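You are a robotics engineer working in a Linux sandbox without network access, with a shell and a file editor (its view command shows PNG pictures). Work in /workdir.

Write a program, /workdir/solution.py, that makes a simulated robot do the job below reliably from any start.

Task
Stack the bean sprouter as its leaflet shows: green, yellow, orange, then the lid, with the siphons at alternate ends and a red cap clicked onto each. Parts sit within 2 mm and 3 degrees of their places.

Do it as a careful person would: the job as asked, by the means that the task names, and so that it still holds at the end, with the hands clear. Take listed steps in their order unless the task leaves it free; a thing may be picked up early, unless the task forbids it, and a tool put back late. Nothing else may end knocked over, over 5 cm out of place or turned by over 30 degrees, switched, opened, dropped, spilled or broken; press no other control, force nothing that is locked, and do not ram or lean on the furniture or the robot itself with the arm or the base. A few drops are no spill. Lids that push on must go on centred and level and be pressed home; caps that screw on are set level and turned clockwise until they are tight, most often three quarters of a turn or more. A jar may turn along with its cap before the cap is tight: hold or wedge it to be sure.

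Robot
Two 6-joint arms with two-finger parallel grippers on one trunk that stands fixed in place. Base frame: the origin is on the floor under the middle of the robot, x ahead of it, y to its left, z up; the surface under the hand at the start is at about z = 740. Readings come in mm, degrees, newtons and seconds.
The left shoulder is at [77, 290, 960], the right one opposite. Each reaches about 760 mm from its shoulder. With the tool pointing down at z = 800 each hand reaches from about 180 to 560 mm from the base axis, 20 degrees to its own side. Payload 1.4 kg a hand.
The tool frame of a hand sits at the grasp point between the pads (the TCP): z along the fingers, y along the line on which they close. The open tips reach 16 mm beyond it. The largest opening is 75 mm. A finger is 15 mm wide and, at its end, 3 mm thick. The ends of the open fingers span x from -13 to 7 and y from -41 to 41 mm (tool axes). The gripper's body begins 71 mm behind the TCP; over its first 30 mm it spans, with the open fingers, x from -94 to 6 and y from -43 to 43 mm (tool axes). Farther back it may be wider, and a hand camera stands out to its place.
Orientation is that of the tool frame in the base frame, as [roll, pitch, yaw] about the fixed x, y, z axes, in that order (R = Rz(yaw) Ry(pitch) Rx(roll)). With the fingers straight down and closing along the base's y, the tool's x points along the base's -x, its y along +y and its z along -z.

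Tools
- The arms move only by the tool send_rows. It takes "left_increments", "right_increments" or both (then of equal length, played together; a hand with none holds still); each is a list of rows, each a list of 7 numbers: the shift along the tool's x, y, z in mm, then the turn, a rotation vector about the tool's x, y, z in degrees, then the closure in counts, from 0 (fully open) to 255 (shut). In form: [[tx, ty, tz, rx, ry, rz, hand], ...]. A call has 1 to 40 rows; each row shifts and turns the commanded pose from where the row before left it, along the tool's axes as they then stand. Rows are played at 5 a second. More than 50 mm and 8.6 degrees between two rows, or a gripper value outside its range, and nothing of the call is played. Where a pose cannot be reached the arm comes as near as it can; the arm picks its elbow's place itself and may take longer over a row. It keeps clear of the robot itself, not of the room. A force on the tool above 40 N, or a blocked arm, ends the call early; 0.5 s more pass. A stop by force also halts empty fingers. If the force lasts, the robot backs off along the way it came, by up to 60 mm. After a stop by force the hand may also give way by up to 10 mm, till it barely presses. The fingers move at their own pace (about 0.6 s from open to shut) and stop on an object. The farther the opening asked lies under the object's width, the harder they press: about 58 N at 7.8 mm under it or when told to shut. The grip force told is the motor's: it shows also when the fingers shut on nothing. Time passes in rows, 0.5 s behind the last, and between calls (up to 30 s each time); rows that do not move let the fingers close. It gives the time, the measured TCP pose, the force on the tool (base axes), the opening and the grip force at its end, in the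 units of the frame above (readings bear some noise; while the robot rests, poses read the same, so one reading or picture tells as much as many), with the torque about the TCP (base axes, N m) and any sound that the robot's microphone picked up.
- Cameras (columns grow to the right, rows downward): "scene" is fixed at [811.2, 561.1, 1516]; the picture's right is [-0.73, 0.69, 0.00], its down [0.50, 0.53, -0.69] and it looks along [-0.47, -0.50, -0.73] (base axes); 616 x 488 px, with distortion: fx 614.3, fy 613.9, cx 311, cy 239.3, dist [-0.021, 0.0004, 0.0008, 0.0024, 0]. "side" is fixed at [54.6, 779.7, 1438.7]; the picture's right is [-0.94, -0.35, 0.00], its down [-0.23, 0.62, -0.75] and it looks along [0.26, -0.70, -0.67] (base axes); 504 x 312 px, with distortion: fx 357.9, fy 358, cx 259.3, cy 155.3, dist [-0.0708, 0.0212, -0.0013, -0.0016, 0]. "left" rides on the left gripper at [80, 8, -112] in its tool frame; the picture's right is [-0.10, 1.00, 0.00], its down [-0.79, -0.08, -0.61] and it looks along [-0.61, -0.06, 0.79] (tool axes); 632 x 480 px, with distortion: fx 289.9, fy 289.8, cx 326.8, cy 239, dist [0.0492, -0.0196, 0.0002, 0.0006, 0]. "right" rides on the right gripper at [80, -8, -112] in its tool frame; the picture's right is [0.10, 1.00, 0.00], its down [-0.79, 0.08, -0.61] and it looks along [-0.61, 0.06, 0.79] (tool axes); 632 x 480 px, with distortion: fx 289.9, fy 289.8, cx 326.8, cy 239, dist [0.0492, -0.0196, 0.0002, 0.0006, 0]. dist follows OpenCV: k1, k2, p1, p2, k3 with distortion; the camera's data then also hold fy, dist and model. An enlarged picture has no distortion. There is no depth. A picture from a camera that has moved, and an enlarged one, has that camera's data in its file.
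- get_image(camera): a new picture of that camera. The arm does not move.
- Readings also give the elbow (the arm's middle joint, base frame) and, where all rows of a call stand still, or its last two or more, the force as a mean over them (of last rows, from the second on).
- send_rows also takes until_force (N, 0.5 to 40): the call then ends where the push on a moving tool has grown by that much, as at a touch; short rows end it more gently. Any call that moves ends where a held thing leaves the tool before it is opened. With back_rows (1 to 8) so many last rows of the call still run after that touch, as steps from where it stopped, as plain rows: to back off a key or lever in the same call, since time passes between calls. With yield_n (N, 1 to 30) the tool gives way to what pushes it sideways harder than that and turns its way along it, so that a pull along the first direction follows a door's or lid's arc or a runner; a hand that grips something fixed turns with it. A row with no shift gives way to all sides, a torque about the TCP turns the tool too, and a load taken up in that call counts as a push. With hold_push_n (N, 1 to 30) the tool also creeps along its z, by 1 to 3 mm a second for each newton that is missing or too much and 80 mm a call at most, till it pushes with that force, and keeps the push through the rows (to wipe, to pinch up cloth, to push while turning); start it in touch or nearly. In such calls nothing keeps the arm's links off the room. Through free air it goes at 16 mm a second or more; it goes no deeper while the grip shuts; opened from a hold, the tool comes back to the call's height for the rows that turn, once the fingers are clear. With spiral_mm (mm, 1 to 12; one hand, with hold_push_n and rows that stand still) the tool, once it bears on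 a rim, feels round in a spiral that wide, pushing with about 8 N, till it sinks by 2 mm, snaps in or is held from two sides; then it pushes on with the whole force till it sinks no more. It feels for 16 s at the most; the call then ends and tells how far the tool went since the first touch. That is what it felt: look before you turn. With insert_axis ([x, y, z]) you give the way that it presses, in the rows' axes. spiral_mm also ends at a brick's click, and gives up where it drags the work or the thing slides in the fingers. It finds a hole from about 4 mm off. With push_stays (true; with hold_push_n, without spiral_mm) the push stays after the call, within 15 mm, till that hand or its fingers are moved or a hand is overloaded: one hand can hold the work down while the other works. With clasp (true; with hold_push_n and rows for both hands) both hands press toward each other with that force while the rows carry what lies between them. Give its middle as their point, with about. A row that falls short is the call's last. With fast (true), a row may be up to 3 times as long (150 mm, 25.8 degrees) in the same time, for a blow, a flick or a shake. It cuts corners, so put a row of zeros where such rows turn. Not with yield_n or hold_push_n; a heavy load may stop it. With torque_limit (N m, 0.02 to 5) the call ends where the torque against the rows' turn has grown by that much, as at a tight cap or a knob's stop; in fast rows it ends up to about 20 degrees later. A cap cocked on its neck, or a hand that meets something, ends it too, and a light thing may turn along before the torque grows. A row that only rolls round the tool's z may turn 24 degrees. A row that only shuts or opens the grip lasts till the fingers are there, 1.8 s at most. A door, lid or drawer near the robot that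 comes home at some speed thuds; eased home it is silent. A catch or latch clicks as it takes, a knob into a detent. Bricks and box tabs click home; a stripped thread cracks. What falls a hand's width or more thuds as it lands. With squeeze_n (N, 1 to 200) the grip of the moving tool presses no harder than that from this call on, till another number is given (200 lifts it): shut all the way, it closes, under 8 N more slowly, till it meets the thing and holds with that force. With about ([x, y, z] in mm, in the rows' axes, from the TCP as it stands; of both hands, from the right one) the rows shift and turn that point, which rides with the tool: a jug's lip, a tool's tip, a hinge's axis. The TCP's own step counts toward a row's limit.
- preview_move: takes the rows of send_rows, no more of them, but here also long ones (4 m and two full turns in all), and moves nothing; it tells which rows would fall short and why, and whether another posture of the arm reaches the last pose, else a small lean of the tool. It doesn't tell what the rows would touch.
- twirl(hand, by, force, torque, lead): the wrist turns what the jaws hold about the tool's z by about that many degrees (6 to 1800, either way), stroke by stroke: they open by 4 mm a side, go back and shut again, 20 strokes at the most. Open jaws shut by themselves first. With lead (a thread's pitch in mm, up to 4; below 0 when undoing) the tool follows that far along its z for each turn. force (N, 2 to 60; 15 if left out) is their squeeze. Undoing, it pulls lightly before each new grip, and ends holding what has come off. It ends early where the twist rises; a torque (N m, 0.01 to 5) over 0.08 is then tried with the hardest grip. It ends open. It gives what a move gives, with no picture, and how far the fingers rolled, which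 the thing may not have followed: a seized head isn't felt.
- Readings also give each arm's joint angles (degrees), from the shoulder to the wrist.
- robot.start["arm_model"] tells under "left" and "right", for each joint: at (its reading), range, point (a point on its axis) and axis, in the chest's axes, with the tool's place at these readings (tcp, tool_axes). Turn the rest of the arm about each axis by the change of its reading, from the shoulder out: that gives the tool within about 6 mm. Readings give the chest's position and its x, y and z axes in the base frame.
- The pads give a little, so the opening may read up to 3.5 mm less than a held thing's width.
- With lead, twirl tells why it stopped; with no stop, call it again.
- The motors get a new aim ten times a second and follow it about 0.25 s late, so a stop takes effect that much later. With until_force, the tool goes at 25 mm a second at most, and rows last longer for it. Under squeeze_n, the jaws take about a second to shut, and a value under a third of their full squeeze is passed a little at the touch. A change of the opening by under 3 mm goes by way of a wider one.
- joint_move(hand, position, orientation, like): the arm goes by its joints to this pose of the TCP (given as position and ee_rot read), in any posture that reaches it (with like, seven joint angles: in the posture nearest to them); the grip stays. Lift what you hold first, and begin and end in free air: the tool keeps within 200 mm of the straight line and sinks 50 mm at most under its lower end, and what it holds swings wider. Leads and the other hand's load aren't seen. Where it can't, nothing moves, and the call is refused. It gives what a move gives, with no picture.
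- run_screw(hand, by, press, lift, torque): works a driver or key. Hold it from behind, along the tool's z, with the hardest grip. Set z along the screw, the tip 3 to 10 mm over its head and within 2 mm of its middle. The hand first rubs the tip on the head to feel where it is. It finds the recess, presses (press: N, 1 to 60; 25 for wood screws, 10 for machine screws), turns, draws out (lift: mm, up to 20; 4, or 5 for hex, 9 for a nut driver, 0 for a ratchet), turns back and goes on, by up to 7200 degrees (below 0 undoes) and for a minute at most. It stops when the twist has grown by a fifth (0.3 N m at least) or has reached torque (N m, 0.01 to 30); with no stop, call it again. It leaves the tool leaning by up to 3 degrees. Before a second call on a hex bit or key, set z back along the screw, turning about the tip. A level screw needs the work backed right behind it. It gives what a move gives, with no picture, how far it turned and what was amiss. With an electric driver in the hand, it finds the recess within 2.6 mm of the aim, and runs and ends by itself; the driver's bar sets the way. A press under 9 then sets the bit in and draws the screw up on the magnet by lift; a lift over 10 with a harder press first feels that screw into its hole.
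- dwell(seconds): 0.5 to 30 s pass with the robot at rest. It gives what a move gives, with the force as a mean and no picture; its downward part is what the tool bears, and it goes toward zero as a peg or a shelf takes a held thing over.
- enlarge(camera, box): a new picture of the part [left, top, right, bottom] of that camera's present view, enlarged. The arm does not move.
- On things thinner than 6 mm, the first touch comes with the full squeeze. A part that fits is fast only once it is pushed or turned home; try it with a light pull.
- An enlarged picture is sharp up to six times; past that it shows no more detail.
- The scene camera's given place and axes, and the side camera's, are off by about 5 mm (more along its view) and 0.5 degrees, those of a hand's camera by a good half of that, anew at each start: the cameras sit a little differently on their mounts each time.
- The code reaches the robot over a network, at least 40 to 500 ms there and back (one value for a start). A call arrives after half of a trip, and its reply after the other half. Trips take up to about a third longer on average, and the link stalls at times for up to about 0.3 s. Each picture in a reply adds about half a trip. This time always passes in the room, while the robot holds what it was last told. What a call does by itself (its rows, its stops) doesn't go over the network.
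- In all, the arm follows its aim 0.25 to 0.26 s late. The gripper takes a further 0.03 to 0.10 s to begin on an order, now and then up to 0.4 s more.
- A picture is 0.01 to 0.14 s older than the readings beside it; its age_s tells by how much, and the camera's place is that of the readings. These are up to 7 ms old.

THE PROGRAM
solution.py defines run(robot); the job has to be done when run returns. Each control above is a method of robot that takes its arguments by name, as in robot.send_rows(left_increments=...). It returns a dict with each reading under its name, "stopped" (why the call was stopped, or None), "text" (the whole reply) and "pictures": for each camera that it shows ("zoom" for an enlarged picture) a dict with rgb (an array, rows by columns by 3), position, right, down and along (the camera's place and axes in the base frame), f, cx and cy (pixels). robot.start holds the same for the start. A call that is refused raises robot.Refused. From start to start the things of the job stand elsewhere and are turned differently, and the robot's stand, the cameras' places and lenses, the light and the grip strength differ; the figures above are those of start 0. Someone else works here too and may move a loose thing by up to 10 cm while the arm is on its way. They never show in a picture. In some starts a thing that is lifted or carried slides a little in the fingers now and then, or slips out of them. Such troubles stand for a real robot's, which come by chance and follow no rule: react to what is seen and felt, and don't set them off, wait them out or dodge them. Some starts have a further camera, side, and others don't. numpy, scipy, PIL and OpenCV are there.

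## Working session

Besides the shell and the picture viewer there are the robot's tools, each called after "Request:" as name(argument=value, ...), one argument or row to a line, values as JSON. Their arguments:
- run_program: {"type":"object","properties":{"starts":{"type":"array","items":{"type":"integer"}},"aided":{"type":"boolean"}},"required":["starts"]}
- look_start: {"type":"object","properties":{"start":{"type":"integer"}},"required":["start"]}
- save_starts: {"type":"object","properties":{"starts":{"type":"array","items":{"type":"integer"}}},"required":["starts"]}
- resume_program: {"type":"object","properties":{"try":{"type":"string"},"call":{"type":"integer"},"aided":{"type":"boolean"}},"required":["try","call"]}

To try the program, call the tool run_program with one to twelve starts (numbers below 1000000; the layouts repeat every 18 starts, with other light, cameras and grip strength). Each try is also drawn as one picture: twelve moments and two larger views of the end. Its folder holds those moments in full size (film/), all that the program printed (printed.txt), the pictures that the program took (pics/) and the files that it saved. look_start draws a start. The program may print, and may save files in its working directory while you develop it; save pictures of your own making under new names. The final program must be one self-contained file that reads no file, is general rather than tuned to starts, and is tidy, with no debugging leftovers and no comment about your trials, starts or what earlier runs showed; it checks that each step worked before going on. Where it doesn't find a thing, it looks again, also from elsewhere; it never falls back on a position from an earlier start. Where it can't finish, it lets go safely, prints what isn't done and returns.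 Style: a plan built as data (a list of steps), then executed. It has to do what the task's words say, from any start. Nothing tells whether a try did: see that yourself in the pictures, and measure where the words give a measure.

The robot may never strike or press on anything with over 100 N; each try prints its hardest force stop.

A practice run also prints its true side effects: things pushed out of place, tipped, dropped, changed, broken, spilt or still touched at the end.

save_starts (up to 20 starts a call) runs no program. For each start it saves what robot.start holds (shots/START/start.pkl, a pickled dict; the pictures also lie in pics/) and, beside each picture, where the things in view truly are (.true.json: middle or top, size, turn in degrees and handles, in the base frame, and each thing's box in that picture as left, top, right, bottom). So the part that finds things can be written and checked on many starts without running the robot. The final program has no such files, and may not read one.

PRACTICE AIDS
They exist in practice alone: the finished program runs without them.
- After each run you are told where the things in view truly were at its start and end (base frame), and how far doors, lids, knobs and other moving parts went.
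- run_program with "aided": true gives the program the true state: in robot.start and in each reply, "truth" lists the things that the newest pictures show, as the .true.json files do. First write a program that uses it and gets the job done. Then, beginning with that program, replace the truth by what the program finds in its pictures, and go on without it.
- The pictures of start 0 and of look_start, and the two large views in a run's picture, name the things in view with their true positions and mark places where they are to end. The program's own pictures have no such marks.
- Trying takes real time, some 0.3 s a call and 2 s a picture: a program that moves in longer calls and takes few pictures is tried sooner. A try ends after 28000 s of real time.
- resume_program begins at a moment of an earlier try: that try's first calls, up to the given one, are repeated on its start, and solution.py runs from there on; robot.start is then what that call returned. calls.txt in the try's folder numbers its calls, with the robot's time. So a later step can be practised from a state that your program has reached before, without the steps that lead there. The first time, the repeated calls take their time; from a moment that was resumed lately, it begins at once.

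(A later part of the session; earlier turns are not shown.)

```bash
cd /workdir; cat dev/src/80_job.py
```

```text
# ------------------------------------------------------------------ the job

class Job:
    def __init__(self, robot):
        self.world = World(robot.start)
        self.eyes = Eyes(robot, self.world)
        self.mover = Mover(robot, self.world)
        self.planner = Planner(self.world)
        self.troubles = (Trouble, robot.Refused)
        self.picked_at = None
        self.fruitless = 0

    def search(self, found, near):
        """Looks from where the hands are, and then from elsewhere, until found() holds."""
        grid = [np.array([x, y, TABLE]) for x in (270, 430, 590) for y in (-300, -120, 60, 240, 420)]
        for point in [None] + sorted([near] + grid, key=lambda point: norm(point - near)):
            hands = HANDS
            if point is not None:
                hands = (min(HANDS, key=lambda hand: norm(point - self.world.arms[hand].base)),)
                try:
                    self.mover.watch(hands[0], point)
                except Trouble:
                    continue
            for camera in self.eyes.fixed + hands:
                self.eyes.scan(camera)
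            log("missing", set(PARTS) - self.world.known)  # DEV
            if found():
                return

    def require(self, names):
        """Makes sure that at least one of the parts has been found."""
        world = self.world
        if world.known.isdisjoint(names):
            self.search(lambda: not world.known.isdisjoint(names), world.frame(names[0])[:3, 3])
        if world.known.isdisjoint(names):
            self.fruitless += 1
            raise Trouble(f"can't find {names[0]}")

    def survey(self):
        world = self.world
        for hand in HANDS:
            self.eyes.find_fingers(hand)
        self.search(lambda: world.known == set(PARTS) and world.leaflet is not None, np.array([450, 60, TABLE]))
        if world.known != set(PARTS):
            raise Trouble("can't find " + ", ".join(sorted(set(PARTS) - world.known)))
        self.planner.note_ground()
        self.eyes.surveyed = True

    def refresh(self):
        """Checks that the parts are where they were, and looks round for those that aren't."""
        world = self.world
        scans = [self.eyes.scan(camera) for camera in HANDS + ("scene",)]
        doubted = [name for name in world.in_view() if {scan[name] for scan in scans} - {None} == {False}]
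        world.known -= {name for name in doubted if not self.eyes.look(self.eyes.lenses, [name])[name]}
        if world.known != set(PARTS):
            self.search(lambda: True, np.zeros(3))

    def expect(self, cameras, names, hidden=()):
        """Looks at parts; what isn't seen has to be searched for, but a cap between the fingers is felt."""
        first = self.eyes.look(cameras, names)
        lost = [name for name in names if not (first[name] or name in CAPS and name in self.world.parent)]
        second = self.eyes.look([camera for camera in self.eyes.lenses if camera not in cameras], lost)
        for name in lost:
            if not second[name] and (name not in hidden or False in (first[name], second[name])):
                self.world.known -= {name} - set(self.world.parent)
                raise Trouble(f"{name} not seen where expected")

    def goal(self, move):
        """Where a part is to go; trays and lid make up for half of what the stack has strayed from the dish."""
        if move.base is None:
            return move.seat
        back = between(pose(), inv(self.world.stray[move.base]), 0.5 * (move.name not in CAPS))
        return self.world.frame(move.base) @ back @ move.seat

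    def make_room(self, hand, stops, point):
        """The idle hand goes where it sees a point and is out of the way of a hand that visits the stops."""
        arm, hovers = self.world.arms[hand], [shift(z=60) @ T for T in stops]
        way = [T for A, B in zip([self.world.frame(hand)] + hovers, hovers) for T in arm.arc(A, B)]
        self.mover.watch(other(hand), point, way + stops)

    def pick(self, move):
        world, mover, name, hand = self.world, self.mover, move.name, move.hand
        arm, planned = world.arms[hand], world.frame(name)
        arm.opening, arm.width = move.width + WIDE, move.width
        mover.travel(hand, shift(z=HOVER) @ planned @ move.grasp)
        for height in (HOVER - 10, 0):
            self.expect([hand], [name])
            if norm(to_vector(inv(planned) @ world.frame(name))) > 14:
                raise Trouble(f"{name} has moved")
            target = shift(z=height) @ world.frame(name) @ move.grasp
            mover.line(hand, target, 5)
            if world.frame(hand)[2, 3] - target[2, 3] > 10:
                raise Trouble(f"the fingers met something on their way to {name}")
            mover.settle(hand, target, 1.5)
        self.expect([hand], [name])
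        miss = to_vector(inv(world.frame(hand)) @ world.frame(name) @ move.grasp)
        log("grasp miss", miss)  # DEV
        if norm(miss) > 7:
            raise Trouble(f"{name} has moved")
        mover.settle(hand, world.frame(name) @ move.grasp, 1.8)
        mover.grip(hand, 0)
        world.loosen(name, 1.5, 0.4, 1, 1.5)
        if not 0.4 < arm.gap / arm.width < 1.6:
            raise Trouble(f"the fingers have not closed on {name}")
        self.eyes.look([hand], [name])
        world.attach(name, hand)
        self.picked_at = world.frame(hand)

    def lift(self, hand):
        """Raises a load, first drawing it out from under what overhangs it."""
        world, name, start = self.world, self.world.load(hand), self.world.frame(hand)

        def way(offset):
            low, out = shift(z=7) @ start, shift(*offset, 7) @ start
            top = shift(*offset, HOVER + 15) @ start
            return straight(start, low, 4) + [low] + straight(low, out, 8) + [out] + straight(out, top, 10)

        def merit(offset):
            room = clearance(self.mover.swept(hand, way(offset)), world.blocks([name])).min()
            return min(room, 7) - norm(offset) / 15

        offsets = itertools.product((0, 15, 30, 45, -15), (0, -15, 15))
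        self.mover.follow(hand, way(max(offsets, key=merit)))
        world.loosen(name, 0.4, 0.4 if name in CAPS else 2, 1.5, 0.5)
        self.expect([hand], [name])

    def put_down(self, hand, tool):
        """Sets the load on the table, with the tool about at the given pose."""
        world, name = self.world, self.world.load(hand)
        self.make_room(hand, [tool], tool[:3, 3])
        self.mover.travel(hand, shift(z=HOVER) @ tool)
        self.eyes.scan(hand)
        self.mover.settle(hand, shift(z=HOVER - 10) @ tool, 1.5)
        for _ in range(2):
            self.mover.lower(hand, max(lowest(kind_of(name), world.frame(name)) - TABLE, 0) + 1.5)
        self.release(hand)
        world.known.discard(name)

    def miss(self, move):
        """The held part's pose in its goal's frame; a cap's turn doesn't count."""
        T = inv(self.goal(move)) @ self.world.frame(move.name)
        return T @ turn(z=-yaw_of(T)) if move.name in CAPS else T

    def aim(self, move, offset):
        """The tool pose that has the held part so far from its goal."""
        goal = self.goal(move)
        return goal @ shift(*offset) @ inv(goal @ self.miss(move)) @ self.world.frame(move.hand)

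    def place(self, move):
        """Lines the held part up over its base by sight and lowers it, again if it doesn't go home."""
        world, name, hand = self.world, move.name, move.hand
        self.expect([other(hand)], [move.base])
        tool = self.goal(move) @ inv(world.belief.mean[name])
        self.mover.travel(hand, shift(z=HOVER + 8 * (name in CAPS)) @ tool)
        middle = (self.goal(move) + world.frame(move.base))[:3, 3] / 2 + (0, 0, 25)
        self.make_room(hand, [tool], middle)
        self.expect(self.eyes.all_cameras(hand), [move.base, name])
        drift = np.zeros(2)
        for count in range(PROBES):
            radius = min(0.25 * max(count - 2, 0), 1.6 if name in CAPS else 0.7)
            self.mover.rise(hand)
            start = self.line_up(move, radius * np.array([math.cos(2.4 * count), math.sin(2.4 * count)]) - drift)
            if not self.enter(move):
                continue
            end = self.miss(move)[:2, 3]
            if self.click(move) if name in CAPS else norm(end) < 0.8 + 0.1 * count:
                return self.release(hand)
            drift = np.clip(0.5 * (drift + end - start), -1, 1)
        raise Trouble(f"{name} doesn't go into its place")

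    def line_up(self, move, aside):
        """Holds the part just above where it enters its base; returns how far beside its goal it is."""
        for count in range(5):
            self.mover.approach(move.hand, self.aim(move, (*aside, ENTRY[kind_of(move.name)] + 3.5)), 0.6)
            self.world.loosen(move.name, 0.15, 0.15, 0.3, 0.1)
            self.expect(self.eyes.all_cameras(move.hand), [move.base, move.name], hidden=[move.base])
            miss = to_vector(self.miss(move))
            log("miss", miss, _truths(self, move))  # DEV
            if norm(miss[:2] - aside) < 0.7 + 0.1 * count and abs(miss[5]) < 0.7:
                break
        return miss[:2]

    def enter(self, move):
        """Lowers the part by a short stroke, which presses only lightly where it catches; tells whether it went in."""
        world, name, hand = self.world, move.name, move.hand
        entry = ENTRY[kind_of(name)]
        for _ in range(2):
            self.mover.lower(hand, self.miss(move)[2, 3] - (entry - 6 if name in CAPS else -1.5))
            if name not in CAPS or self.miss(move)[2, 3] > entry - 4.5:
                world.loosen(name, 0.5, 0.7, 1, 0.5)
                world.loosen(move.base, 0.4, 0, 0, 0.3)
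                self.eyes.look(self.eyes.all_cameras(hand), [move.base, name])
            log("enter", to_vector(self.miss(move)), _truths(self, move))  # DEV
            sunk = entry - self.miss(move)[2, 3]
            inside = sunk > (3 if name in CAPS else 5)
            if inside or name not in CAPS or sunk < 1:
                break
        if inside and name not in CAPS:
            world.rest(name, move.base, 0.7)
        return inside

    def click(self, move):
        """Presses a cap that is on its siphon, harder if it doesn't click; tells whether it can be let go."""
        world = self.world
        for beyond in (4, 2, 2):
            self.mover.lower(move.hand, max(self.miss(move)[2, 3], 0) + beyond)
            if not world.clicked:
                world.loosen(move.name, 0.7, 1, 1.5, 0.7)
                self.eyes.look(self.eyes.all_cameras(move.hand), [move.base, move.name])
                log("unclicked", to_vector(self.miss(move)))  # DEV
            if world.clicked or self.miss(move)[2, 3] > 10:
                return world.clicked
        return True

    def release(self, hand):
        world, name = self.world, self.world.load(hand)
        world.attach(name, None)
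        world.loosen(name, 1.5, 1.5, 1.5, 1.5)
        self.mover.grip(hand, world.arms[hand].width + LOOSE)
        self.mover.rise(hand, HOVER + 8)

    def offset(self, name, base):
        """How far a part is from its place on a base: across, up, and in degrees."""
        miss = to_vector(self.world.seating(name, base)[1])
        return np.array([norm(miss[:2]), abs(miss[2]), 0 if name in CAPS else norm(miss[3:])])

    def sits(self, name, base):
        """Whether a part is in its place: a cap by its click, or else as the pictures show it."""
        if name in CAPS and self.world.clicked:
            return True
        if name not in self.world.known or self.offset(name, base).max() > 8:
            return False
        self.world.loosen(base, 0.5, 0, 0, 0.3)
        seen = self.eyes.look(HANDS + self.eyes.fixed, [name, base])[name]
        log_sits(self, name, base)  # DEV
        if not seen or (self.offset(name, base) > (4, 1 if name in CAPS else 2.5, 2)).any():
            return False
        self.world.rest(name, base, 0.1)
        log_sits(self, name, base)  # DEV
        return self.offset(name, base)[0] < 1.5

    def recover(self):
        """Draws the hands back from what they are close to, and sets down what they hold."""
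        world = self.world
        for hand in HANDS:
            name = world.load(hand)
            if name in CAPS and world.clicked:
                self.release(hand)
                continue
            balls = self.mover.swept(hand, [world.frame(hand)])[0]
            if clearance(balls, world.blocks([name], solid=True)) < 8 or balls[:, 2].min() < TABLE + 40:
                if not name:
                    self.mover.grip(hand, max(world.arms[hand].opening, world.arms[hand].width + LOOSE))
                self.mover.rise(hand, HOVER)
            if name:
                self.put_down(hand, self.picked_at)

    def attempt(self, step, names):
        """Brings one of the parts to its place, or to where it can be grasped for that."""
        self.refresh()
        self.require([step.base])
        self.require(names)
        options = [self.planner.first_seat()] if step.base == "dish" else seats(step.part, step.base)
        move = self.planner.plan([name for name in names if name in self.world.known], step.base, options)
        self.planner.failed[move.hand].append(self.world.frame(move.name) @ move.grasp)
        self.execute(move)
        self.planner.failed[move.hand].pop()

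    def execute(self, move):
        log_move(self, move)  # DEV
        goal = self.goal(move)
        self.make_room(move.hand, [self.world.frame(move.name) @ move.grasp, goal @ move.grasp], goal[:3, 3])
        self.pick(move)
        if move.name in CAPS and move.base and self.offset(move.name, move.base)[0] < 5:
            self.click(move)
            return self.release(move.hand)
        self.lift(move.hand)
        if move.base is None:
            self.put_down(move.hand, move.seat @ move.grasp)
        else:
            self.place(move)

    def perform(self, step):
        """Does a step; after a cap, its tray is checked once more."""
        self.assemble(step)
        if step.part == "cap":
            self.assemble(Step(step.base, self.world.reopen(step.base)))

    def assemble(self, step):
        world = self.world
        world.clicked = False
        names = [name for name in PARTS if kind_of(name) == step.part and name not in world.base_of]
        for _ in range(ATTEMPTS):
            try:
                self.recover()
                name = min(names, key=lambda name: self.offset(name, step.base).max())
                if self.sits(name, step.base):
                    return world.join(name, step.base)
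                self.attempt(step, names)
            except self.troubles as trouble:
                print(f"{step.part} onto {step.base}: {trouble}")
                if self.fruitless == 2:
                    break
        raise Trouble("too many attempts")

    def withdraw(self):
        """Lets go of what is held and takes both hands clear of everything."""
        top = [name for name in self.world.base_of if name not in CAPS][-1:]
        for _ in range(2):
            try:
                self.recover()
                for hand, name in itertools.product(HANDS, top):
                    self.mover.watch(hand, self.world.frame(name)[:3, 3])
                return
            except self.troubles as trouble:
                print(f"withdrawing: {trouble}")


def run(robot):
    robot = spy(robot)  # DEV
    job, remaining = Job(robot), list(PLAN)
    DEVS["job"] = job  # DEV
    try:
        job.survey()
        while remaining:
            job.perform(remaining[0])
            remaining.pop(0)
            DEVS["last"] = DEVS["n"]  # DEV
    except job.troubles as trouble:
        print(f"Giving up: {trouble}")
    job.withdraw()
    for step in remaining:
        print(f"Not done: {step.part} onto {step.base}")
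    if not remaining:
        print("The sprouter is stacked.")
```

```bash
cd /workdir; cat dev/src/40_belief.py dev/src/60_motion.py
```

```text
# ------------------------------------------------------ what is believed where

class Belief:
    """A Kalman filter over named poses and joint vectors, each with six freedoms."""

    def __init__(self):
        self.mean, self.span, self.covariance = {}, {}, np.zeros((0, 0))

    def set(self, name, value, covariance):
        if name not in self.span:
            self.span[name] = slice(len(self.covariance), len(self.covariance) + 6)
            self.covariance = np.pad(self.covariance, (0, 6))
        self.replace(name, value, np.zeros((6, len(self.covariance))))
        self.loosen(name, covariance)

    def loosen(self, name, covariance):
        self.covariance[self.span[name], self.span[name]] += covariance

    def replace(self, name, value, J):
        """Gives an entry a new value that depends on the old state with the slope J."""
        span = self.span[name]
        self.mean[name] = value
        self.covariance[span] = J @ self.covariance
        self.covariance[:, span] = self.covariance @ J.T

    def fade(self, name, kept, sigmas):
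        """Keeps a share of a vector and draws the rest anew."""
        J = np.zeros((6, len(self.covariance)))
        J[:, self.span[name]] = np.diag(kept)
        self.replace(name, kept * self.mean[name], J)
        self.loosen(name, spread(*sigmas) * (1 - kept ** 2))

    def stepped(self, name, step):
        value = self.mean[name]
        return value @ from_vector(step) if value.ndim == 2 else value + step

    def slope(self, function, names, mean):
        back = inv(function(mean))
        J = np.zeros((6, len(self.covariance)))
        for name, i in itertools.product(names, range(6)):
            step = 0.01 * np.eye(6)[i]
            value = mean[name] @ from_vector(step) if mean[name].ndim == 2 else mean[name] + step
            J[:, self.span[name].start + i] = 100 * to_vector(back @ function({**mean, name: value}))
        return J

    def doubt(self, function, names):
        J = self.slope(function, names, self.mean)
        return J @ self.covariance @ J.T

    def effect(self, function, slack):
        """The doubt that loosening some entries would add to a pose."""
        J = self.slope(function, slack, self.mean)
        return sum(J[:, self.span[name]] @ covariance @ J[:, self.span[name]].T for name, covariance in slack.items())

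    def update(self, function, names, fitted, information, noise):
        """Takes in a pose that was fitted with this belief's doubt, plus the noise, as its prior."""
        mean, step = self.mean, np.zeros(len(self.covariance))
        for _ in range(3):
            J = self.slope(function, names, mean)
            before = J @ self.covariance @ J.T + noise
            gain = np.linalg.solve(before, J @ self.covariance).T
            step = gain @ (to_vector(inv(function(mean)) @ fitted) + J @ step)
            mean = {name: self.stepped(name, step[span]) for name, span in self.span.items()}
            if np.abs(step).max() < 0.5:
                break
        after = np.linalg.inv(np.linalg.inv(before) + information)
        covariance = self.covariance - gain @ (before - after) @ gain.T
        self.mean, self.covariance = mean, (covariance + covariance.T) / 2


def seats(kind, base):
    """The poses that a part may have on its base."""
    if kind == "cap":
        return [level(*SIPHON[:2], CAP_SEAT, yaw) for yaw in range(0, 360, 15)]
    yaws = (180,) if kind in TRAYS and base in TRAYS else (0, 180)
    return [level(0, 0, TOP[base] - FOOT, yaw) for yaw in yaws]


class World:
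    """The arms, the cameras and the parts.  The arms' true angles are learnt from the pictures."""

    PLAY = (0.15, 0.08, 0.1, 0.25, 0.25, 0.25)

    def __init__(self, start):
        self.arms = {hand: Arm(start, hand) for hand in HANDS}
        self.belief = Belief()
        self.parent = {}
        self.known = set()
        self.covered = set()
        self.base_of = {}
        self.stray = {"dish": pose()}
        self.leaflet = None
        self.clicked = False
        for camera, picture in start["pictures"].items():
            T = View(picture).pose
            if camera in HANDS:
                self.parent[camera + " camera"] = camera
                self.belief.set(camera + " camera", inv(self.arms[camera].reading) @ T, spread(2, 2, 3.5, 0.3, 0.3, 0.3))
                self.belief.set(camera + " offsets", np.zeros(6), spread(1.5, 1.5, 1.5, 2.5, 2.5, 2.5))
                self.belief.set(camera + " play", np.zeros(6), spread(*self.PLAY))
            else:
                self.belief.set(camera + " camera", T, spread(5, 5, 9, 0.5, 0.5, 0.5))

    def frame(self, name, mean=None):
        """The believed pose of a hand's tool, a camera or a part."""
        mean = mean or self.belief.mean
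        if name in HANDS:
            arm = self.arms[name]
            return arm.forward(arm.joints + mean[name + " offsets"] + mean[name + " play"]) @ arm.residue
        return self.frame(self.parent[name], mean) @ mean[name] if name in self.parent else mean[name]

    def sources(self, name):
        if name in HANDS:
            return {name + " offsets", name + " play"}
        return {name} | (self.sources(self.parent[name]) if name in self.parent else set())

    def relation(self, origin, name):
        """The pose of a frame in another (None is the base) as a function of the state, and what it depends on."""
        if origin is None:
            return lambda mean: self.frame(name, mean), self.sources(name)
        return lambda mean: inv(self.frame(origin, mean)) @ self.frame(name, mean), self.sources(origin) ^ self.sources(name)

    def offsets(self, hand):
        return self.belief.mean[hand + " offsets"] + self.belief.mean[hand + " play"]

    def listen(self, reply):
        self.clicked |= any(sound in str(reply.get("heard")) for sound in ("snap", "click"))

    def note(self, reply):
        """Takes in new readings; the farther an arm went, the less is known of its errors."""
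        self.listen(reply)
        for hand, arm in self.arms.items():
            before = arm.joints
            arm.read(reply)
            moved = np.abs(arm.joints - before)
            self.belief.loosen(hand + " offsets", spread(0.02, 0.025, 0.035, 0.055, 0.05, 0.04) * moved.sum())
            self.belief.fade(hand + " play", np.exp(-moved - 0.05 * moved.sum()), self.PLAY)

    def attach(self, name, hand):
        """From now on the part rides with the hand, or with None stays where it is."""
        function, names = self.relation(hand, name)
        mean = self.belief.mean
        self.belief.replace(name, function(mean), self.belief.slope(function, names, mean))
        self.parent.pop(name, None)
        if hand:
            self.parent[name] = hand

    def join(self, name, base):
        """Notes a part as placed, and how far the stack has strayed; what is covered needs no more watching."""
        self.base_of[name] = base
        self.known.add(name)
        self.covered.add(name if name in CAPS else base)
        seat, miss = self.seating(name, base)
        T = inv(seat) @ self.stray[base] @ seat @ miss
        self.stray[name] = level(*T[:2, 3], 0, yaw_of(T))

    def reopen(self, tray):
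        """Takes back that a tray is placed, as it may have been pushed; returns its base."""
        self.covered.remove(self.base_of[tray])
        self.loosen(tray, 1, 0.5, 0.5, 0.5)
        return self.base_of.pop(tray)

    def seating(self, name, base):
        """The seat on a base that a part is nearest to, and the part's pose in it."""
        T = inv(self.frame(base)) @ self.frame(name)
        return min(((seat, inv(seat) @ T) for seat in seats(kind_of(name), base)), key=lambda pair: norm(to_vector(pair[1])))

    def rest(self, name, base, sigma):
        """Takes in that a part lies flat on its base, to within sigma (mm and degrees)."""
        relation, (seat, miss) = self.relation(base, name), self.seating(name, base)
        information, noise = spread(0, 0, 1, 1, 1, 0) / sigma ** 2, 1e-4 * np.eye(6)
        prior = np.linalg.inv(self.belief.doubt(*relation) + noise)
        step = np.linalg.solve(information + prior, -information @ to_vector(miss))
        self.belief.update(*relation, seat @ miss @ from_vector(step), information, noise)

    def beside(self, tray, name):
        """How far a part's middle is outside a tray's walls, seen from above."""
        return norm(np.maximum(np.abs((inv(self.frame(tray)) @ self.frame(name))[:2, 3]) - HALF, 0))

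    def load(self, hand):
        return next((name for name in PARTS if self.parent.get(name) == hand), None)

    def slack(self, name, across, up, tilt, yaw):
        """A covariance for a part, given about the vertical."""
        A = adjoint(pose(self.frame(name)[:3, :3].T))
        return A @ spread(across, across, up, tilt, tilt, yaw) @ A.T

    def loosen(self, name, *sigmas):
        self.belief.loosen(name, self.slack(name, *sigmas))

    def in_view(self):
        return [name for name in PARTS if name in self.known and name not in self.covered]

    def leaflet_block(self):
        """The leaflets lean back; while they haven't been seen, they count as close behind the dish."""
        foot = self.leaflet
        if foot is None:
            foot = level(self.frame("dish")[0, 3] + 110 if "dish" in self.known else 550, 200, TABLE, 0)
        return foot @ turn(y=30) @ shift(20, LEAFLET_WIDTH / 2 - 590, 155), np.array([22, 600, 160])

    def blocks(self, without=(), solid=False):
        """The leaflets, the robot's own stand and the parts."""
        blocks = [self.leaflet_block(), (shift(10, 0, 832), np.array([155, 435, 35]))]
        for name in PARTS:
            if name in self.known.union(self.base_of) - self.covered.union(without):
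                T = self.frame(name)
                blocks += part_blocks(kind_of(name), T, solid)
                if self.base_of.get(name) in self.covered:
                    under = (T[2, 3] - TABLE) / 2
                    blocks.append((T @ shift(z=-under), np.append(HALF, under)))
        return blocks

    def balls(self, hand):
        return self.arms[hand].balls(self.frame(hand), self.arms[hand].gap)[0]

    def margin(self, hand, poses):
        return self.arms[hand].margin(np.asarray(poses), self.offsets(hand))


# ------------------------------------------------------------------- moving

class Mover:
    """Brings the tools to true poses by ways that keep clear of everything known."""

    def __init__(self, robot, world):
        self.robot, self.world = robot, world
        self.lowered = 0.0
        self.stations = {hand: self.station_poses(arm) for hand, arm in world.arms.items()}

    def rows(self, hand, readings):
        arm = self.world.arms[hand]
        closure = round(255 * (1 - arm.opening / OPEN))
        return [[*to_vector(inv(a) @ b).round(4).tolist(), closure] for a, b in zip([arm.reading] + readings, readings)]

    def play(self, hand, readings, **options):
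        """Moves through poses as the arm reads them; returns why it was stopped, if it was."""
        rows = self.rows(hand, readings)
        for first in range(0, len(rows), 40):
            reply = self.robot.send_rows(**{hand + "_increments": rows[first:first + 40]}, **options)
            self.world.note(reply)
            if "left the tool" in str(reply["stopped"]):
                self.world.note(self.robot.dwell(seconds=1.0))
            self.check_load(hand)
            if "out of reach" in reply["text"]:
                raise Trouble(f"the {hand} hand fell short")
            if reply["stopped"]:
                return reply["stopped"]
        return None

    def check_load(self, hand):
        name, arm = self.world.load(hand), self.world.arms[hand]
        if name and arm.gap < 0.4 * arm.width:
            self.world.attach(name, None)
            self.world.known.discard(name)
            raise Trouble(f"{name} has left the fingers")

    def readings(self, hand, poses):
        return [self.world.arms[hand].bent(T, -self.world.offsets(hand)) for T in poses]

    def follow(self, hand, poses):
        stopped = self.play(hand, self.readings(hand, poses))
        if stopped:
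            raise Trouble(f"the {hand} hand was stopped: {stopped}")

    def line(self, hand, T, step=12.0):
        self.follow(hand, straight(self.world.frame(hand), T, step))

    def lower(self, hand, depth):
        """A slow stroke downward; where it meets something, the soft arm presses by about 2 N for each mm left."""
        self.lowered += depth
        self.line(hand, shift(z=-depth) @ self.world.frame(hand), 3)

    def rise(self, hand, least=0.0):
        """Takes back the strokes downward, and so their pressure."""
        height, self.lowered = max(self.lowered, least), 0.0
        self.line(hand, shift(z=height) @ self.world.frame(hand), 8)

    def settle(self, hand, T, tolerance):
        """Repeats a short move until the readings have got there, as friction holds the joints back."""
        for _ in range(4):
            if norm((self.world.frame(hand) - T)[:3, 3] * (1, 1, 0.7)) < tolerance:
                return
            self.line(hand, T, 8)

    def approach(self, hand, T, tolerance):
        """Comes down to T with a run-up that moves every joint the same way each time, so that friction repeats."""
        arm = self.world.arms[hand]
        ways = np.sign(arm.inverse(shift(z=20) @ T) - arm.inverse(T) + (1, 0, 0, 0, 1, 1))
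        for repeat in range(5):
            now = self.world.frame(hand)
            aim = between(T, now, 0.35 if repeat else 0)
            run_up = [arm.bent(shift(z=height) @ aim, ways * bias)
                      for height, bias in ((15, 1.2), (15, 1.2), (12, 0.6), (9, 0), (6, 0), (3, 0), (0, 0))]
            self.follow(hand, straight(now, shift(z=max(T[2, 3] + 15 - now[2, 3], 0)) @ now, 7) + run_up)
            if norm((self.world.frame(hand) - T)[:3, 3] * (1, 1, 0.3)) < tolerance + 0.1 * repeat:
                return

    def grip(self, hand, opening):
        arm = self.world.arms[hand]
        arm.opening = opening
        self.play(hand, [arm.reading])

    def swept(self, hand, poses):
        """The balls of an arm and its load at each pose."""
        world, arm, poses = self.world, self.world.arms[hand], np.asarray(poses)
        balls, name = arm.balls(poses, max(arm.gap, arm.opening)), world.load(hand)
        if name:
            return np.hstack([balls, place_balls(poses @ world.belief.mean[name], part_balls(kind_of(name)))])
        return balls

    def routes(self, hand, A, B, floor):
        """Ways from A to B that rise, draw in or swerve at both ends; the low and direct ones come first."""
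        arm = self.world.arms[hand]
        options = np.array(list(itertools.product(range(0, 200, 20), (0, 60, 130, 200), (0, -60, 60), (0, 0.5, 0.8, 1))))
        for rise, pull, swerve, slant in options[np.argsort(np.abs(options) @ (1, 0.5, 2, 150), kind="stable")]:
            bends = []
            for T in (A, B):
                up = max(max(min(A[2, 3], B[2, 3]), floor) + rise - T[2, 3], 0)
                x, y = arm.base[:2] - T[:2, 3]
                step = apply(turn(z=math.degrees(math.atan2(y, x))), (np.clip(math.hypot(x, y) - 220, 0, pull), swerve, up))
                bends += [shift(z=(1 - slant) * up) @ T, shift(*step) @ T]
            a, c, b, d = bends
            if self.world.margin(hand, bends).min() > min(self.world.margin(hand, [A, B]).min(), 2) - 1:
                legs = [straight(A, a, 20), straight(a, c, 25), arm.arc(c, d), straight(d, b, 25), straight(b, B, 20)]
                yield [T for leg in legs for T in leg + leg[-1:]]

    def travel(self, hand, goal):
        world, start, name = self.world, self.world.frame(hand), self.world.load(hand)
        blocks, neighbour = world.blocks([name], solid=True), world.balls(other(hand))
        hanging = start[2, 3] - self.swept(hand, [start])[0, :, 2].min()
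        floor = TABLE + hanging + (40 if name in CAPS else 70)
        best, most = None, 2.0
        for poses in self.routes(hand, start, goal, floor):
            if world.margin(hand, poses).min() < min(world.margin(hand, [start, goal]).min(), 2) - 1:
                continue
            path = np.array([start] + poses)
            balls = self.swept(hand, path)
            room = np.minimum(clearance(balls, blocks), ball_clearance(balls, neighbour) - 15)
            upright = [(norm((path - path[end])[:, :2], axis=(1, 2)) < 0.01) & (room > room[end] - 4) for end in (0, -1)]
            least = np.where(np.any(upright, 0), 12, room).min()
            if least > most + 0.5 and self.playable(hand, poses):
                best, most = poses, least
            if most > 11:
                break
        if best is None:
            raise Trouble(f"no clear way for the {hand} hand")
        self.follow(hand, best)

    def playable(self, hand, poses):
        """Asks the robot whether the arm gets through the poses without meeting the robot itself."""
        rows = self.rows(hand, self.readings(hand, poses[::-1][::1 + len(poses) // 20][::-1]))
        reply = self.robot.preview_move(**{hand + "_increments": rows})
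        self.world.listen(reply)
        return "fall short" not in reply["text"]

    @staticmethod
    def station_poses(arm):
        options = itertools.product(range(-72, 73, 12), range(200, 621, 60), (150, 210, 270, 330),
                                    range(-75, 76, 25), (0, 15, 30, 45))
        poses = np.array([hand_pose(apply(level(*arm.base[:2], TABLE, bearing), (radius, 0, height)), bearing + swing, lean)
                          for bearing, radius, height, swing, lean in options])
        return poses[arm.margin(poses, 0) > 3]

    def watch(self, hand, point, way=()):
        """Brings a hand to where its camera sees a point, clear of the other's way and from another side than its end."""
        world, partner = self.world, other(hand)
        now = world.frame(hand)
        poses = np.concatenate([[now], self.stations[hand]])
        cameras = poses @ world.belief.mean[hand + " camera"]
        rays = point - cameras[:, :3, 3]
        x, y, z = np.einsum("nji,nj->in", cameras[:, :3, :3], rays)
        framing = ramp(np.abs(np.arctan2(x, z)), 0.3, 1.0) + ramp(np.abs(np.arctan2(y, z) + 0.32), 0.06, 0.45)
        cost = np.abs(norm(rays, axis=1) - 290) + 500 * framing + 200 * ramp(-unit(rays)[:, 2], 0.7, 0.3)
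        cost[1:] += 40 + 0.08 * norm(poses[1:, :3, 3] - now[:3, 3], axis=1) + 1e4 * (world.margin(hand, poses[1:]) < 6)
        others = world.arms[partner].balls([world.frame(partner), *way], OPEN)
        if way:
            view = unit(point - (way[-1] @ world.belief.mean[partner + " camera"])[:3, 3])
            cost += 150 * ramp(unit(rays) @ view, 0.55, 1)
        blocks = world.blocks(solid=True)
        probes = point + np.array([(0, 0, 0), (50, 0, 0), (-50, 0, 0), (0, 50, 0), (0, -50, 0)])
        choices = []
        for i in np.argsort(cost)[:np.sum(cost < (1e4 if way else 450))]:
            balls = self.swept(hand, poses[i:i + 1])
            if ball_clearance(balls, others)[0] > 60 and clearance(balls, blocks)[0] > 30:
                choices.append((cost[i] + 250 * (1 - in_sight(cameras[i, :3, 3], probes, [], others[-1]).mean()), i))
            if len(choices) == 40:
                break
        for _, i in sorted(choices)[:8]:
            try:
                log("watch", hand, round(_), "dist", round(norm(rays[i])), "elev", round(-unit(rays[i])[2], 2), "frame", round(framing[i], 2))  # DEV
                return None if i == 0 else self.travel(hand, poses[i])
            except Trouble:
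                continue
        raise Trouble(f"no place for the {hand} hand to watch from")
```

```bash
cd /workdir; cat dev/src/50_eyes.py dev/src/90_dev.py
```

```text
# ------------------------------------------------------------------ looking

Sight = namedtuple("Sight", "view name piece", defaults=[None])


def verdict(fit):
    """Whether a fit shows the part about where it is believed to be; None if too little is in view."""
    if fit.seen > 0.14 and fit.support > 0.6 and fit.surprise < 5:
        return True
    return False if fit.seen > 0.5 else None


def agreement(fits):
    return sum((fit.support - 0.02 * min(fit.surprise, 10)) * min(fit.seen, 0.5) for fit in fits)


class Eyes:
    """Takes pictures and brings the world up to date with them."""

    def __init__(self, robot, world):
        self.robot, self.world = robot, world
        self.surveyed = False
        self.lenses = {camera: View(picture) for camera, picture in robot.start["pictures"].items()}
        self.fixed = tuple(camera for camera in self.lenses if camera not in HANDS)

    def take(self, camera, points=None):
        """A new view, enlarged about the points if they are given; None if they are out of the picture."""
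        lens = self.lenses[camera]
        lens.pose = self.world.frame(camera + " camera")
        low, high = np.zeros(2), lens.size
        if points is not None:
            pixels = lens.project(points)
            low, high = np.maximum(pixels.min(0), 0), np.minimum(pixels.max(0), lens.size)
            if (high - low < 4).any():
                return None
        share = max(((high - low + 8) / lens.size).max(), 1 / 6)
        if share > 0.7:
            reply = self.robot.get_image(camera=camera)
        else:
            size = share * lens.size
            corner = np.clip((low + high - size) / 2, 0, lens.size - size)
            reply = self.robot.enlarge(camera=camera, box=[int(value) for value in (*corner, *(corner + size))])
        self.world.listen(reply)
        view = View(reply["pictures"].get("zoom") or reply["pictures"][camera], camera)
        view.pose = lens.pose
        if camera in HANDS:
            for hull in finger_hulls(self.world.arms[camera].gap):
                view.hide(apply(self.world.frame(camera), hull), 1.0)
        return view

    def all_cameras(self, hand):
        return (hand, other(hand)) + self.fixed

    def around(self, name, T=None):
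        T = self.world.frame(name) if T is None else T
        return apply(T, corners(kind_of(name), 10))

    def find_fingers(self, hand):
        """Learns how the hand's camera sits from where it sees the open fingers."""
        view = self.take(hand)
        view.hidden[:] = 0
        T = self.world.frame(hand)
        fit = fit_pose(view, "fingers", T, self.doubt(view, hand), T, 8)
        if fit.support > 0.7:
            self.accept(view, hand, fit)

    def noise(self, view, name):
        """What even a good fit is off by; a picture tells least about the distance."""
        depth = 0.005 * apply(inv(self.world.frame(name)), view.pose[:3, 3])
        return spread(0.12, 0.12, 0.2, 0.15, 0.15, 0.08) + np.pad(np.outer(depth, depth), (0, 3))

    def doubt(self, view, name):
        return self.world.belief.doubt(*self.world.relation(view.camera + " camera", name)) + self.noise(view, name)

    def match(self, view, name, start=None, reach=None, slack=0.0, piece=None):
        """Fits a part, or a piece of it, leaving out what the other parts and the arms hide."""
        world = self.world
        view.pose, guess = world.frame(view.camera + " camera"), world.frame(name)
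        doubt = self.doubt(view, name) + slack
        reach = reach or min(1.5 + 2.5 * math.sqrt(np.trace(doubt[:3, :3])), 22)
        blocks = world.blocks([] if piece else [name], not piece and name not in CAPS)[world.leaflet is None:]
        balls = np.vstack([world.balls(hand) for hand in HANDS if hand != view.camera]) * (1, 1, 1, 1.2)
        return fit_pose(view, piece or kind_of(name), guess, doubt, guess if start is None else start, reach,
                        blocks, balls, name in world.base_of)

    def accept(self, view, name, fit):
        relation = self.world.relation(view.camera + " camera", name)
        self.world.belief.update(*relation, inv(view.pose) @ fit.pose, fit.information, self.noise(view, name))
        view.pose = self.world.frame(view.camera + " camera")

    def review(self, sights):
        """Fits each sight in turn and takes in the good fits."""
        fits = []
        for view, name, piece in sights:
            fits.append(self.match(view, name, piece=piece))
            if verdict(fits[-1]):
                self.accept(view, name, fits[-1])
        return fits

    def explain(self, view, name, fit):
        """Tries whether a fit is poor because an arm has given way or the part has shifted; if so, takes that in."""
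        world, chosen = self.world, {}
        function, names = world.relation(view.camera + " camera", name)
        arms = {source: spread(0.4, 0.3, 0.4, 1, 1, 0.7) for source in names if source.endswith("offsets")}
        shifted = {name: world.slack(name, *((3, 3, 5, 5) if name in world.parent else (7, 0.3, 0.3, 5)))}
        if fit.seen < 0.2 or (arms and name in CAPS and name in world.parent):
            return False
        for slack in [arms] * bool(arms) + [{**arms, **shifted}]:
            if fit.support < 0.85 or fit.surprise > 4:
                freer = self.match(view, name, slack=world.belief.effect(function, slack))
                if verdict(freer) and freer.seen > 0.3 and freer.support > max((fit.support + 0.1) * (fit.surprise < 4), 0.68):
                    fit, chosen = freer, slack
        for source, covariance in chosen.items():
            world.belief.loosen(source, covariance)
            log("    loosened", source, view.camera, name)  # DEV
        if chosen:
            self.accept(view, name, fit)
        return bool(chosen)

    def track(self, sights):
        """For each part sighted: whether some view shows it where it is believed to be, or None if none can tell."""
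        world = self.world
        sights = [sight for sight in sights
                  if sight.view and (sight.name not in CAPS or sight.view.scale(world.frame(sight.name)[:3, 3]) > 1)]
        fits = self.review(sights)
        for i, (view, name, piece) in enumerate(sights):
            before = copy.deepcopy(world.belief)
            if not piece and self.explain(view, name, fits[i]):
                second = self.review(sights)
                log("    loosened vote", round(agreement(second) - agreement(fits), 2))  # DEV
                if agreement(second) > agreement(fits):
                    fits = second
                else:
                    world.belief = before
        verdicts = [(sight.piece or sight.name, verdict(fit)) for sight, fit in zip(sights, fits)]
        return {name: next((seen for seen in (True, False) if (name, seen) in verdicts), None) for name in PARTS}

    def look(self, cameras, names):
        """Tracks parts in enlarged pictures."""
        caps, boxes = [name for name in names if name in CAPS], [name for name in names if name not in CAPS]
        sights = []
        for camera in cameras:
            if boxes:
                view = self.take(camera, np.vstack([self.around(name) for name in boxes]))
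                sights += [Sight(view, name) for name in boxes]
            for cap in caps:
                view = self.take(camera, np.vstack([self.around(cap), self.around(cap) - (0, 0, 12)]))
                sights += [Sight(view, cap)] + [Sight(view, name, "siphon") for name in boxes if cap in self.world.parent]
        return self.track(sights)

    def aimed(self, view):
        """Whether it is known well enough which way the camera looks."""
        doubt = self.world.belief.doubt(*self.world.relation(None, view.camera + " camera"))
        return np.trace(doubt[3:5, 3:5]) < 2.5

    def scan(self, camera):
        """Tracks the known parts in a whole picture and looks for the others; returns the verdicts on the known."""
        world, view = self.world, self.take(camera)
        for name in world.in_view():
            if name in TRAYS and not self.aimed(view):
                self.recognise(view, name, box_candidates(view, name, world.frame(name)[2, 3]))
        verdicts = self.track([Sight(view, name) for name in world.in_view() if self.aimed(view)])
        for name in PARTS:
            view.pose = world.frame(camera + " camera")
            if name in world.known or not (name in TRAYS or self.aimed(view)):
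                continue
            if name in CAPS:
                self.find_cap(view, name)
            else:
                height = world.frame(name)[2, 3] if name in world.base_of else TABLE
                self.recognise(view, name, box_candidates(view, name, height))
        if world.leaflet is None and self.aimed(view):
            foot, score = leaflet_foot(view)
            log("leaflet", camera, round(score, 2), None if foot is None else foot[:2, 3])  # DEV
            world.leaflet = foot if score > 0.78 else None
        return verdicts

    def vacant(self, name, T):
        """Whether a part could be at T, for all that is known of the others."""
        if min(norm(T[:2, 3] - arm.base[:2]) for arm in self.world.arms.values()) > 680:
            return False
        if self.world.leaflet is not None and apply(inv(self.world.leaflet), T[:3, 3])[0] > 60 * (name not in CAPS):
            return False
        rivals = [rival for rival in self.world.known if rival != name and (rival in CAPS) == (name in CAPS)]
        return all(norm((self.world.frame(rival) - T) @ (0, 0, 10, 1)) > (13 if name in CAPS else 30) for rival in rivals)

    def recognise(self, view, name, guesses):
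        """Takes the guess that an enlarged picture bears out, if there is one."""
        world, new = self.world, name not in self.world.known
        former = world.belief.mean.get(name)
        for guess in guesses:
            if not self.vacant(name, guess):
                continue
            if former is not None and guess[:3, 0] @ former[:3, 0] < 0:
                guess = guess @ turn(z=180)
            if new:
                world.belief.set(name, guess, spread(40, 40, 0.2, 0.15, 0.15, 15))
            fit = self.match(view, name, guess, 14)
            if fit.support < 0.4 or fit.seen < 0.45:
                continue
            close = self.take(view.camera, self.around(name, fit.pose))
            fit = self.match(close, name, fit.pose, 5)
            if fit.support < 0.72 or fit.seen < 0.45 or fit.surprise > 5:
                continue
            if new and name in TRAYS and name not in world.base_of:
                lead = siphon_contrast(close, fit.pose) - siphon_contrast(close, fit.pose @ turn(z=180))
                log("siphon", name, round(lead, 2))  # DEV
                if abs(lead) < 0.3:
                    continue
                if lead < 0:
                    world.belief.mean[name] = guess @ turn(z=180)
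                    fit = self.match(close, name, fit.pose @ turn(z=180), 2)
            self.accept(close, name, fit)
            world.known.add(name)
            view.pose = close.pose
            return
        if new and former is not None:
            world.belief.mean[name] = former

    def surface(self, view, pixel):
        """The height of what a small thing at this pixel rests on."""
        heights = [TABLE]
        for name in set(self.world.in_view()) - set(CAPS):
            T = self.world.frame(name) @ shift(z=FLOOR[name])
            if (np.abs(apply(inv(T), view.on_plane(pixel, T[2, 3] + CAP_RADIUS))[:2]) < HALF).all():
                heights.append(T[2, 3])
        return max(heights)

    def find_cap(self, view, name):
        """Tries the red spots in turn; once the work has begun, a cap may also lie or stand on its head."""
        world, former = self.world, self.world.belief.mean.get(name)
        near = (300, 100) if former is None else former[:2, 3]
        spots = [(view.on_plane(pixel, self.surface(view, pixel) + 9.5) - (0, 0, 9.5), area)
                 for pixel, area in red_spots(view)]
        for foot, area in sorted(spots, key=lambda spot: norm(spot[0][:2] - near)):
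            if not (90 < area / view.scale(foot) ** 2 < 700 and self.vacant(name, shift(*foot))):
                continue
            box = self.around(name, shift(*foot))
            close = self.take(view.camera, box)
            fits = [self.try_cap(close, name, shift(*foot) @ rest) for rest in cap_rests()[:None if self.surveyed else 1]]
            if not any(fit.support > 0.75 and fit.seen > 0.6 for fit in fits):
                continue
            poses = [fit.pose for fit in fits if fit.support > 0.45]
            if len(poses) > 1:
                views = [close] + [self.take(camera, box) for camera in self.lenses if camera != view.camera]
                poses.sort(key=lambda T: -sum(self.cap_likeness(each, name, T) for each in views if each))
                log("cap rests", [(round(tilt_of(T)), round(math.degrees(math.atan2(T[1, 2], T[0, 2]))), [round(float(self.cap_likeness(each, name, T)), 2) for each in views if each]) for T in poses[:4]], _truth("cap", poses[0]))  # DEV
            self.accept(close, name, self.try_cap(close, name, poses[0]))
            world.known.add(name)
            return
        if former is not None:
            world.belief.mean[name] = former

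    def try_cap(self, view, name, guess):
        self.world.belief.set(name, guess, 0.0)
        self.world.loosen(name, 20, 0.2 if guess[2, 3] < TABLE + 0.1 else 0.5, 0.3, 20 * norm(guess[2, :2]))
        return self.match(view, name, guess, 5)

    def cap_likeness(self, view, name, guess):
        """How well a view bears out a cap's pose: by its outline and, where that faces the camera, its hole."""
        fit = self.try_cap(view, name, guess)
        facing = ramp(-unit(apply(inv(fit.pose), view.pose[:3, 3]))[2], 0.25, 0.5)
        return fit.seen * fit.support * (1 + facing * np.clip(2 * (hole_contrast(view, fit.pose) - 0.25), -0.4, 0.4))

import os as _os, time as _time, pickle as _pickle
np.set_printoptions(precision=1, suppress=True, linewidth=200)
DEVS = {"n": 0, "t": 0.0, "truth": {}, "file": None, "fit": 0, "t0": _time.time()}
_NAMES = {'green seed tray': 'green', 'yellow seed tray': 'yellow', 'orange seed tray': 'orange', 'sprouter drip dish': 'dish', 'sprouter lid': 'lid', 'siphon cap': 'cap'}


def log(*a):
    if DEVS["file"]:
        print(f"[{DEVS['n']} {DEVS['t']:.0f}s {_time.time() - DEVS['t0']:.0f}r]", *a, file=DEVS["file"], flush=True)


def _truth(kind, T):
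    ts = [t for t in DEVS["truth"] or [] if _NAMES.get(t['name']) == kind]
    if not ts:
        return ""
    c = apply(T, (0, 0, (32 if kind == 'lid' else TOP[kind]) / 2))
    t = min(ts, key=lambda t: norm(c - t['centre']))
    return f"true {t['centre']} {t['yaw']} tilt {t.get('tilt')} err {c - t['centre']}"


class spy:
    def __init__(self, robot):
        self.r, self.start, self.Refused = robot, robot.start, robot.Refused
        DEVS["file"] = open("log.txt", "w"); _os.makedirs("fits", exist_ok=True)
        import builtins
        globals()["print"] = lambda *a, **k: (builtins.print(*a, **k), None if k else log("PRINT", *a))

    def __getattr__(self, key):
        def call(**kw):
            DEVS["n"] += 1
            if DEVS["n"] - DEVS.get("last", 0) > 260:
                raise RuntimeError("dev abort")
            r = getattr(self.r, key)(**kw)
            DEVS["t"] = r.get("time_s", DEVS["t"]); DEVS["truth"] = r.get("truth") or DEVS["truth"]
            if key == "send_rows":
                h = [h for h in HANDS if h + "_increments" in kw][0]
                log("  rows", h, len(kw[h + "_increments"]), np.array(r[h + "_position"]), "F", np.array(r[h + "_ft_force"]), "gap", r[h + "_finger_gap"], r["stopped"] or "", r.get("heard") or "",
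                    *[l[50:140] for l in r["text"].split("\n") if "short" in l])
            if key == "preview_move" and "short" in r["text"]:
                log("  preview", r["text"][25:110].replace("\n", " "))
            return r
        return call


def log_move(job, m):
    w = job.world
    a, b = w.frame(m.name) @ m.grasp, job.goal(m) @ m.grasp
    log("MOVE", m.name, m.hand, "cost", round(m.cost, 1), "base", m.base, "grasp", m.grasp[:3, 3], "lean", round(180 - tilt_of(m.grasp)),
        "q", w.arms[m.hand].inverse(a).round(), w.arms[m.hand].inverse(b).round(), "to", job.goal(m)[:3, 3], "off", w.offsets(m.hand))


def log_sits(job, name, base):
    w = job.world
    log("sits", name, job.offset(name, base), (w.frame(name) - w.frame(base))[:2, 3], _truth(kind_of(name), w.frame(name)), _truth(base, w.frame(base)))


_fit_pose = fit_pose


def fit_pose(view, kind, guess, doubt, start, reach, *rest):
    f = _fit_pose(view, kind, guess, doubt, start, reach, *rest)
    if DEVS["file"] and f.seen > 0.15:
        DEVS["fit"] += 1
        n = DEVS["fit"]
        log(f"    fit#{n} {view.camera} {kind} sup {f.support:.2f} seen {f.seen:.2f} sur {f.surprise:.1f} sc {view.scale(f.pose[:3, 3]):.1f} d", to_vector(inv(guess) @ f.pose), _truth(kind, f.pose))
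        if not hasattr(view, "file"):
            view.file = f"fits/{n}.jpg"
            cv2.imwrite(view.file, view.rgb[..., ::-1].astype(np.uint8), [1, 96, cv2.IMWRITE_JPEG_SAMPLING_FACTOR, cv2.IMWRITE_JPEG_SAMPLING_FACTOR_444])
        meta = {k: getattr(view, k) for k in ("camera", "size", "focal", "centre", "dist", "pose", "file")}
        _pickle.dump((meta, cv2.imencode(".png", view.hidden)[1], (kind, guess, doubt, start, reach, *rest), tuple(f), DEVS["truth"]), open(f"fits/{n}.pkl", "wb"))
    return f


def _truths(job, m):
    def err(name):
        kind, T = kind_of(name), job.world.frame(name)
        c = apply(T, (0, 0, (32 if kind == 'lid' else TOP[kind]) / 2))
        es = [c - t['centre'] for t in DEVS["truth"] or [] if _NAMES.get(t['name']) == kind]
        return min(es, key=norm) if es else np.full(3, np.nan)
    return f"relerr {err(m.name) - err(m.base)}"
```

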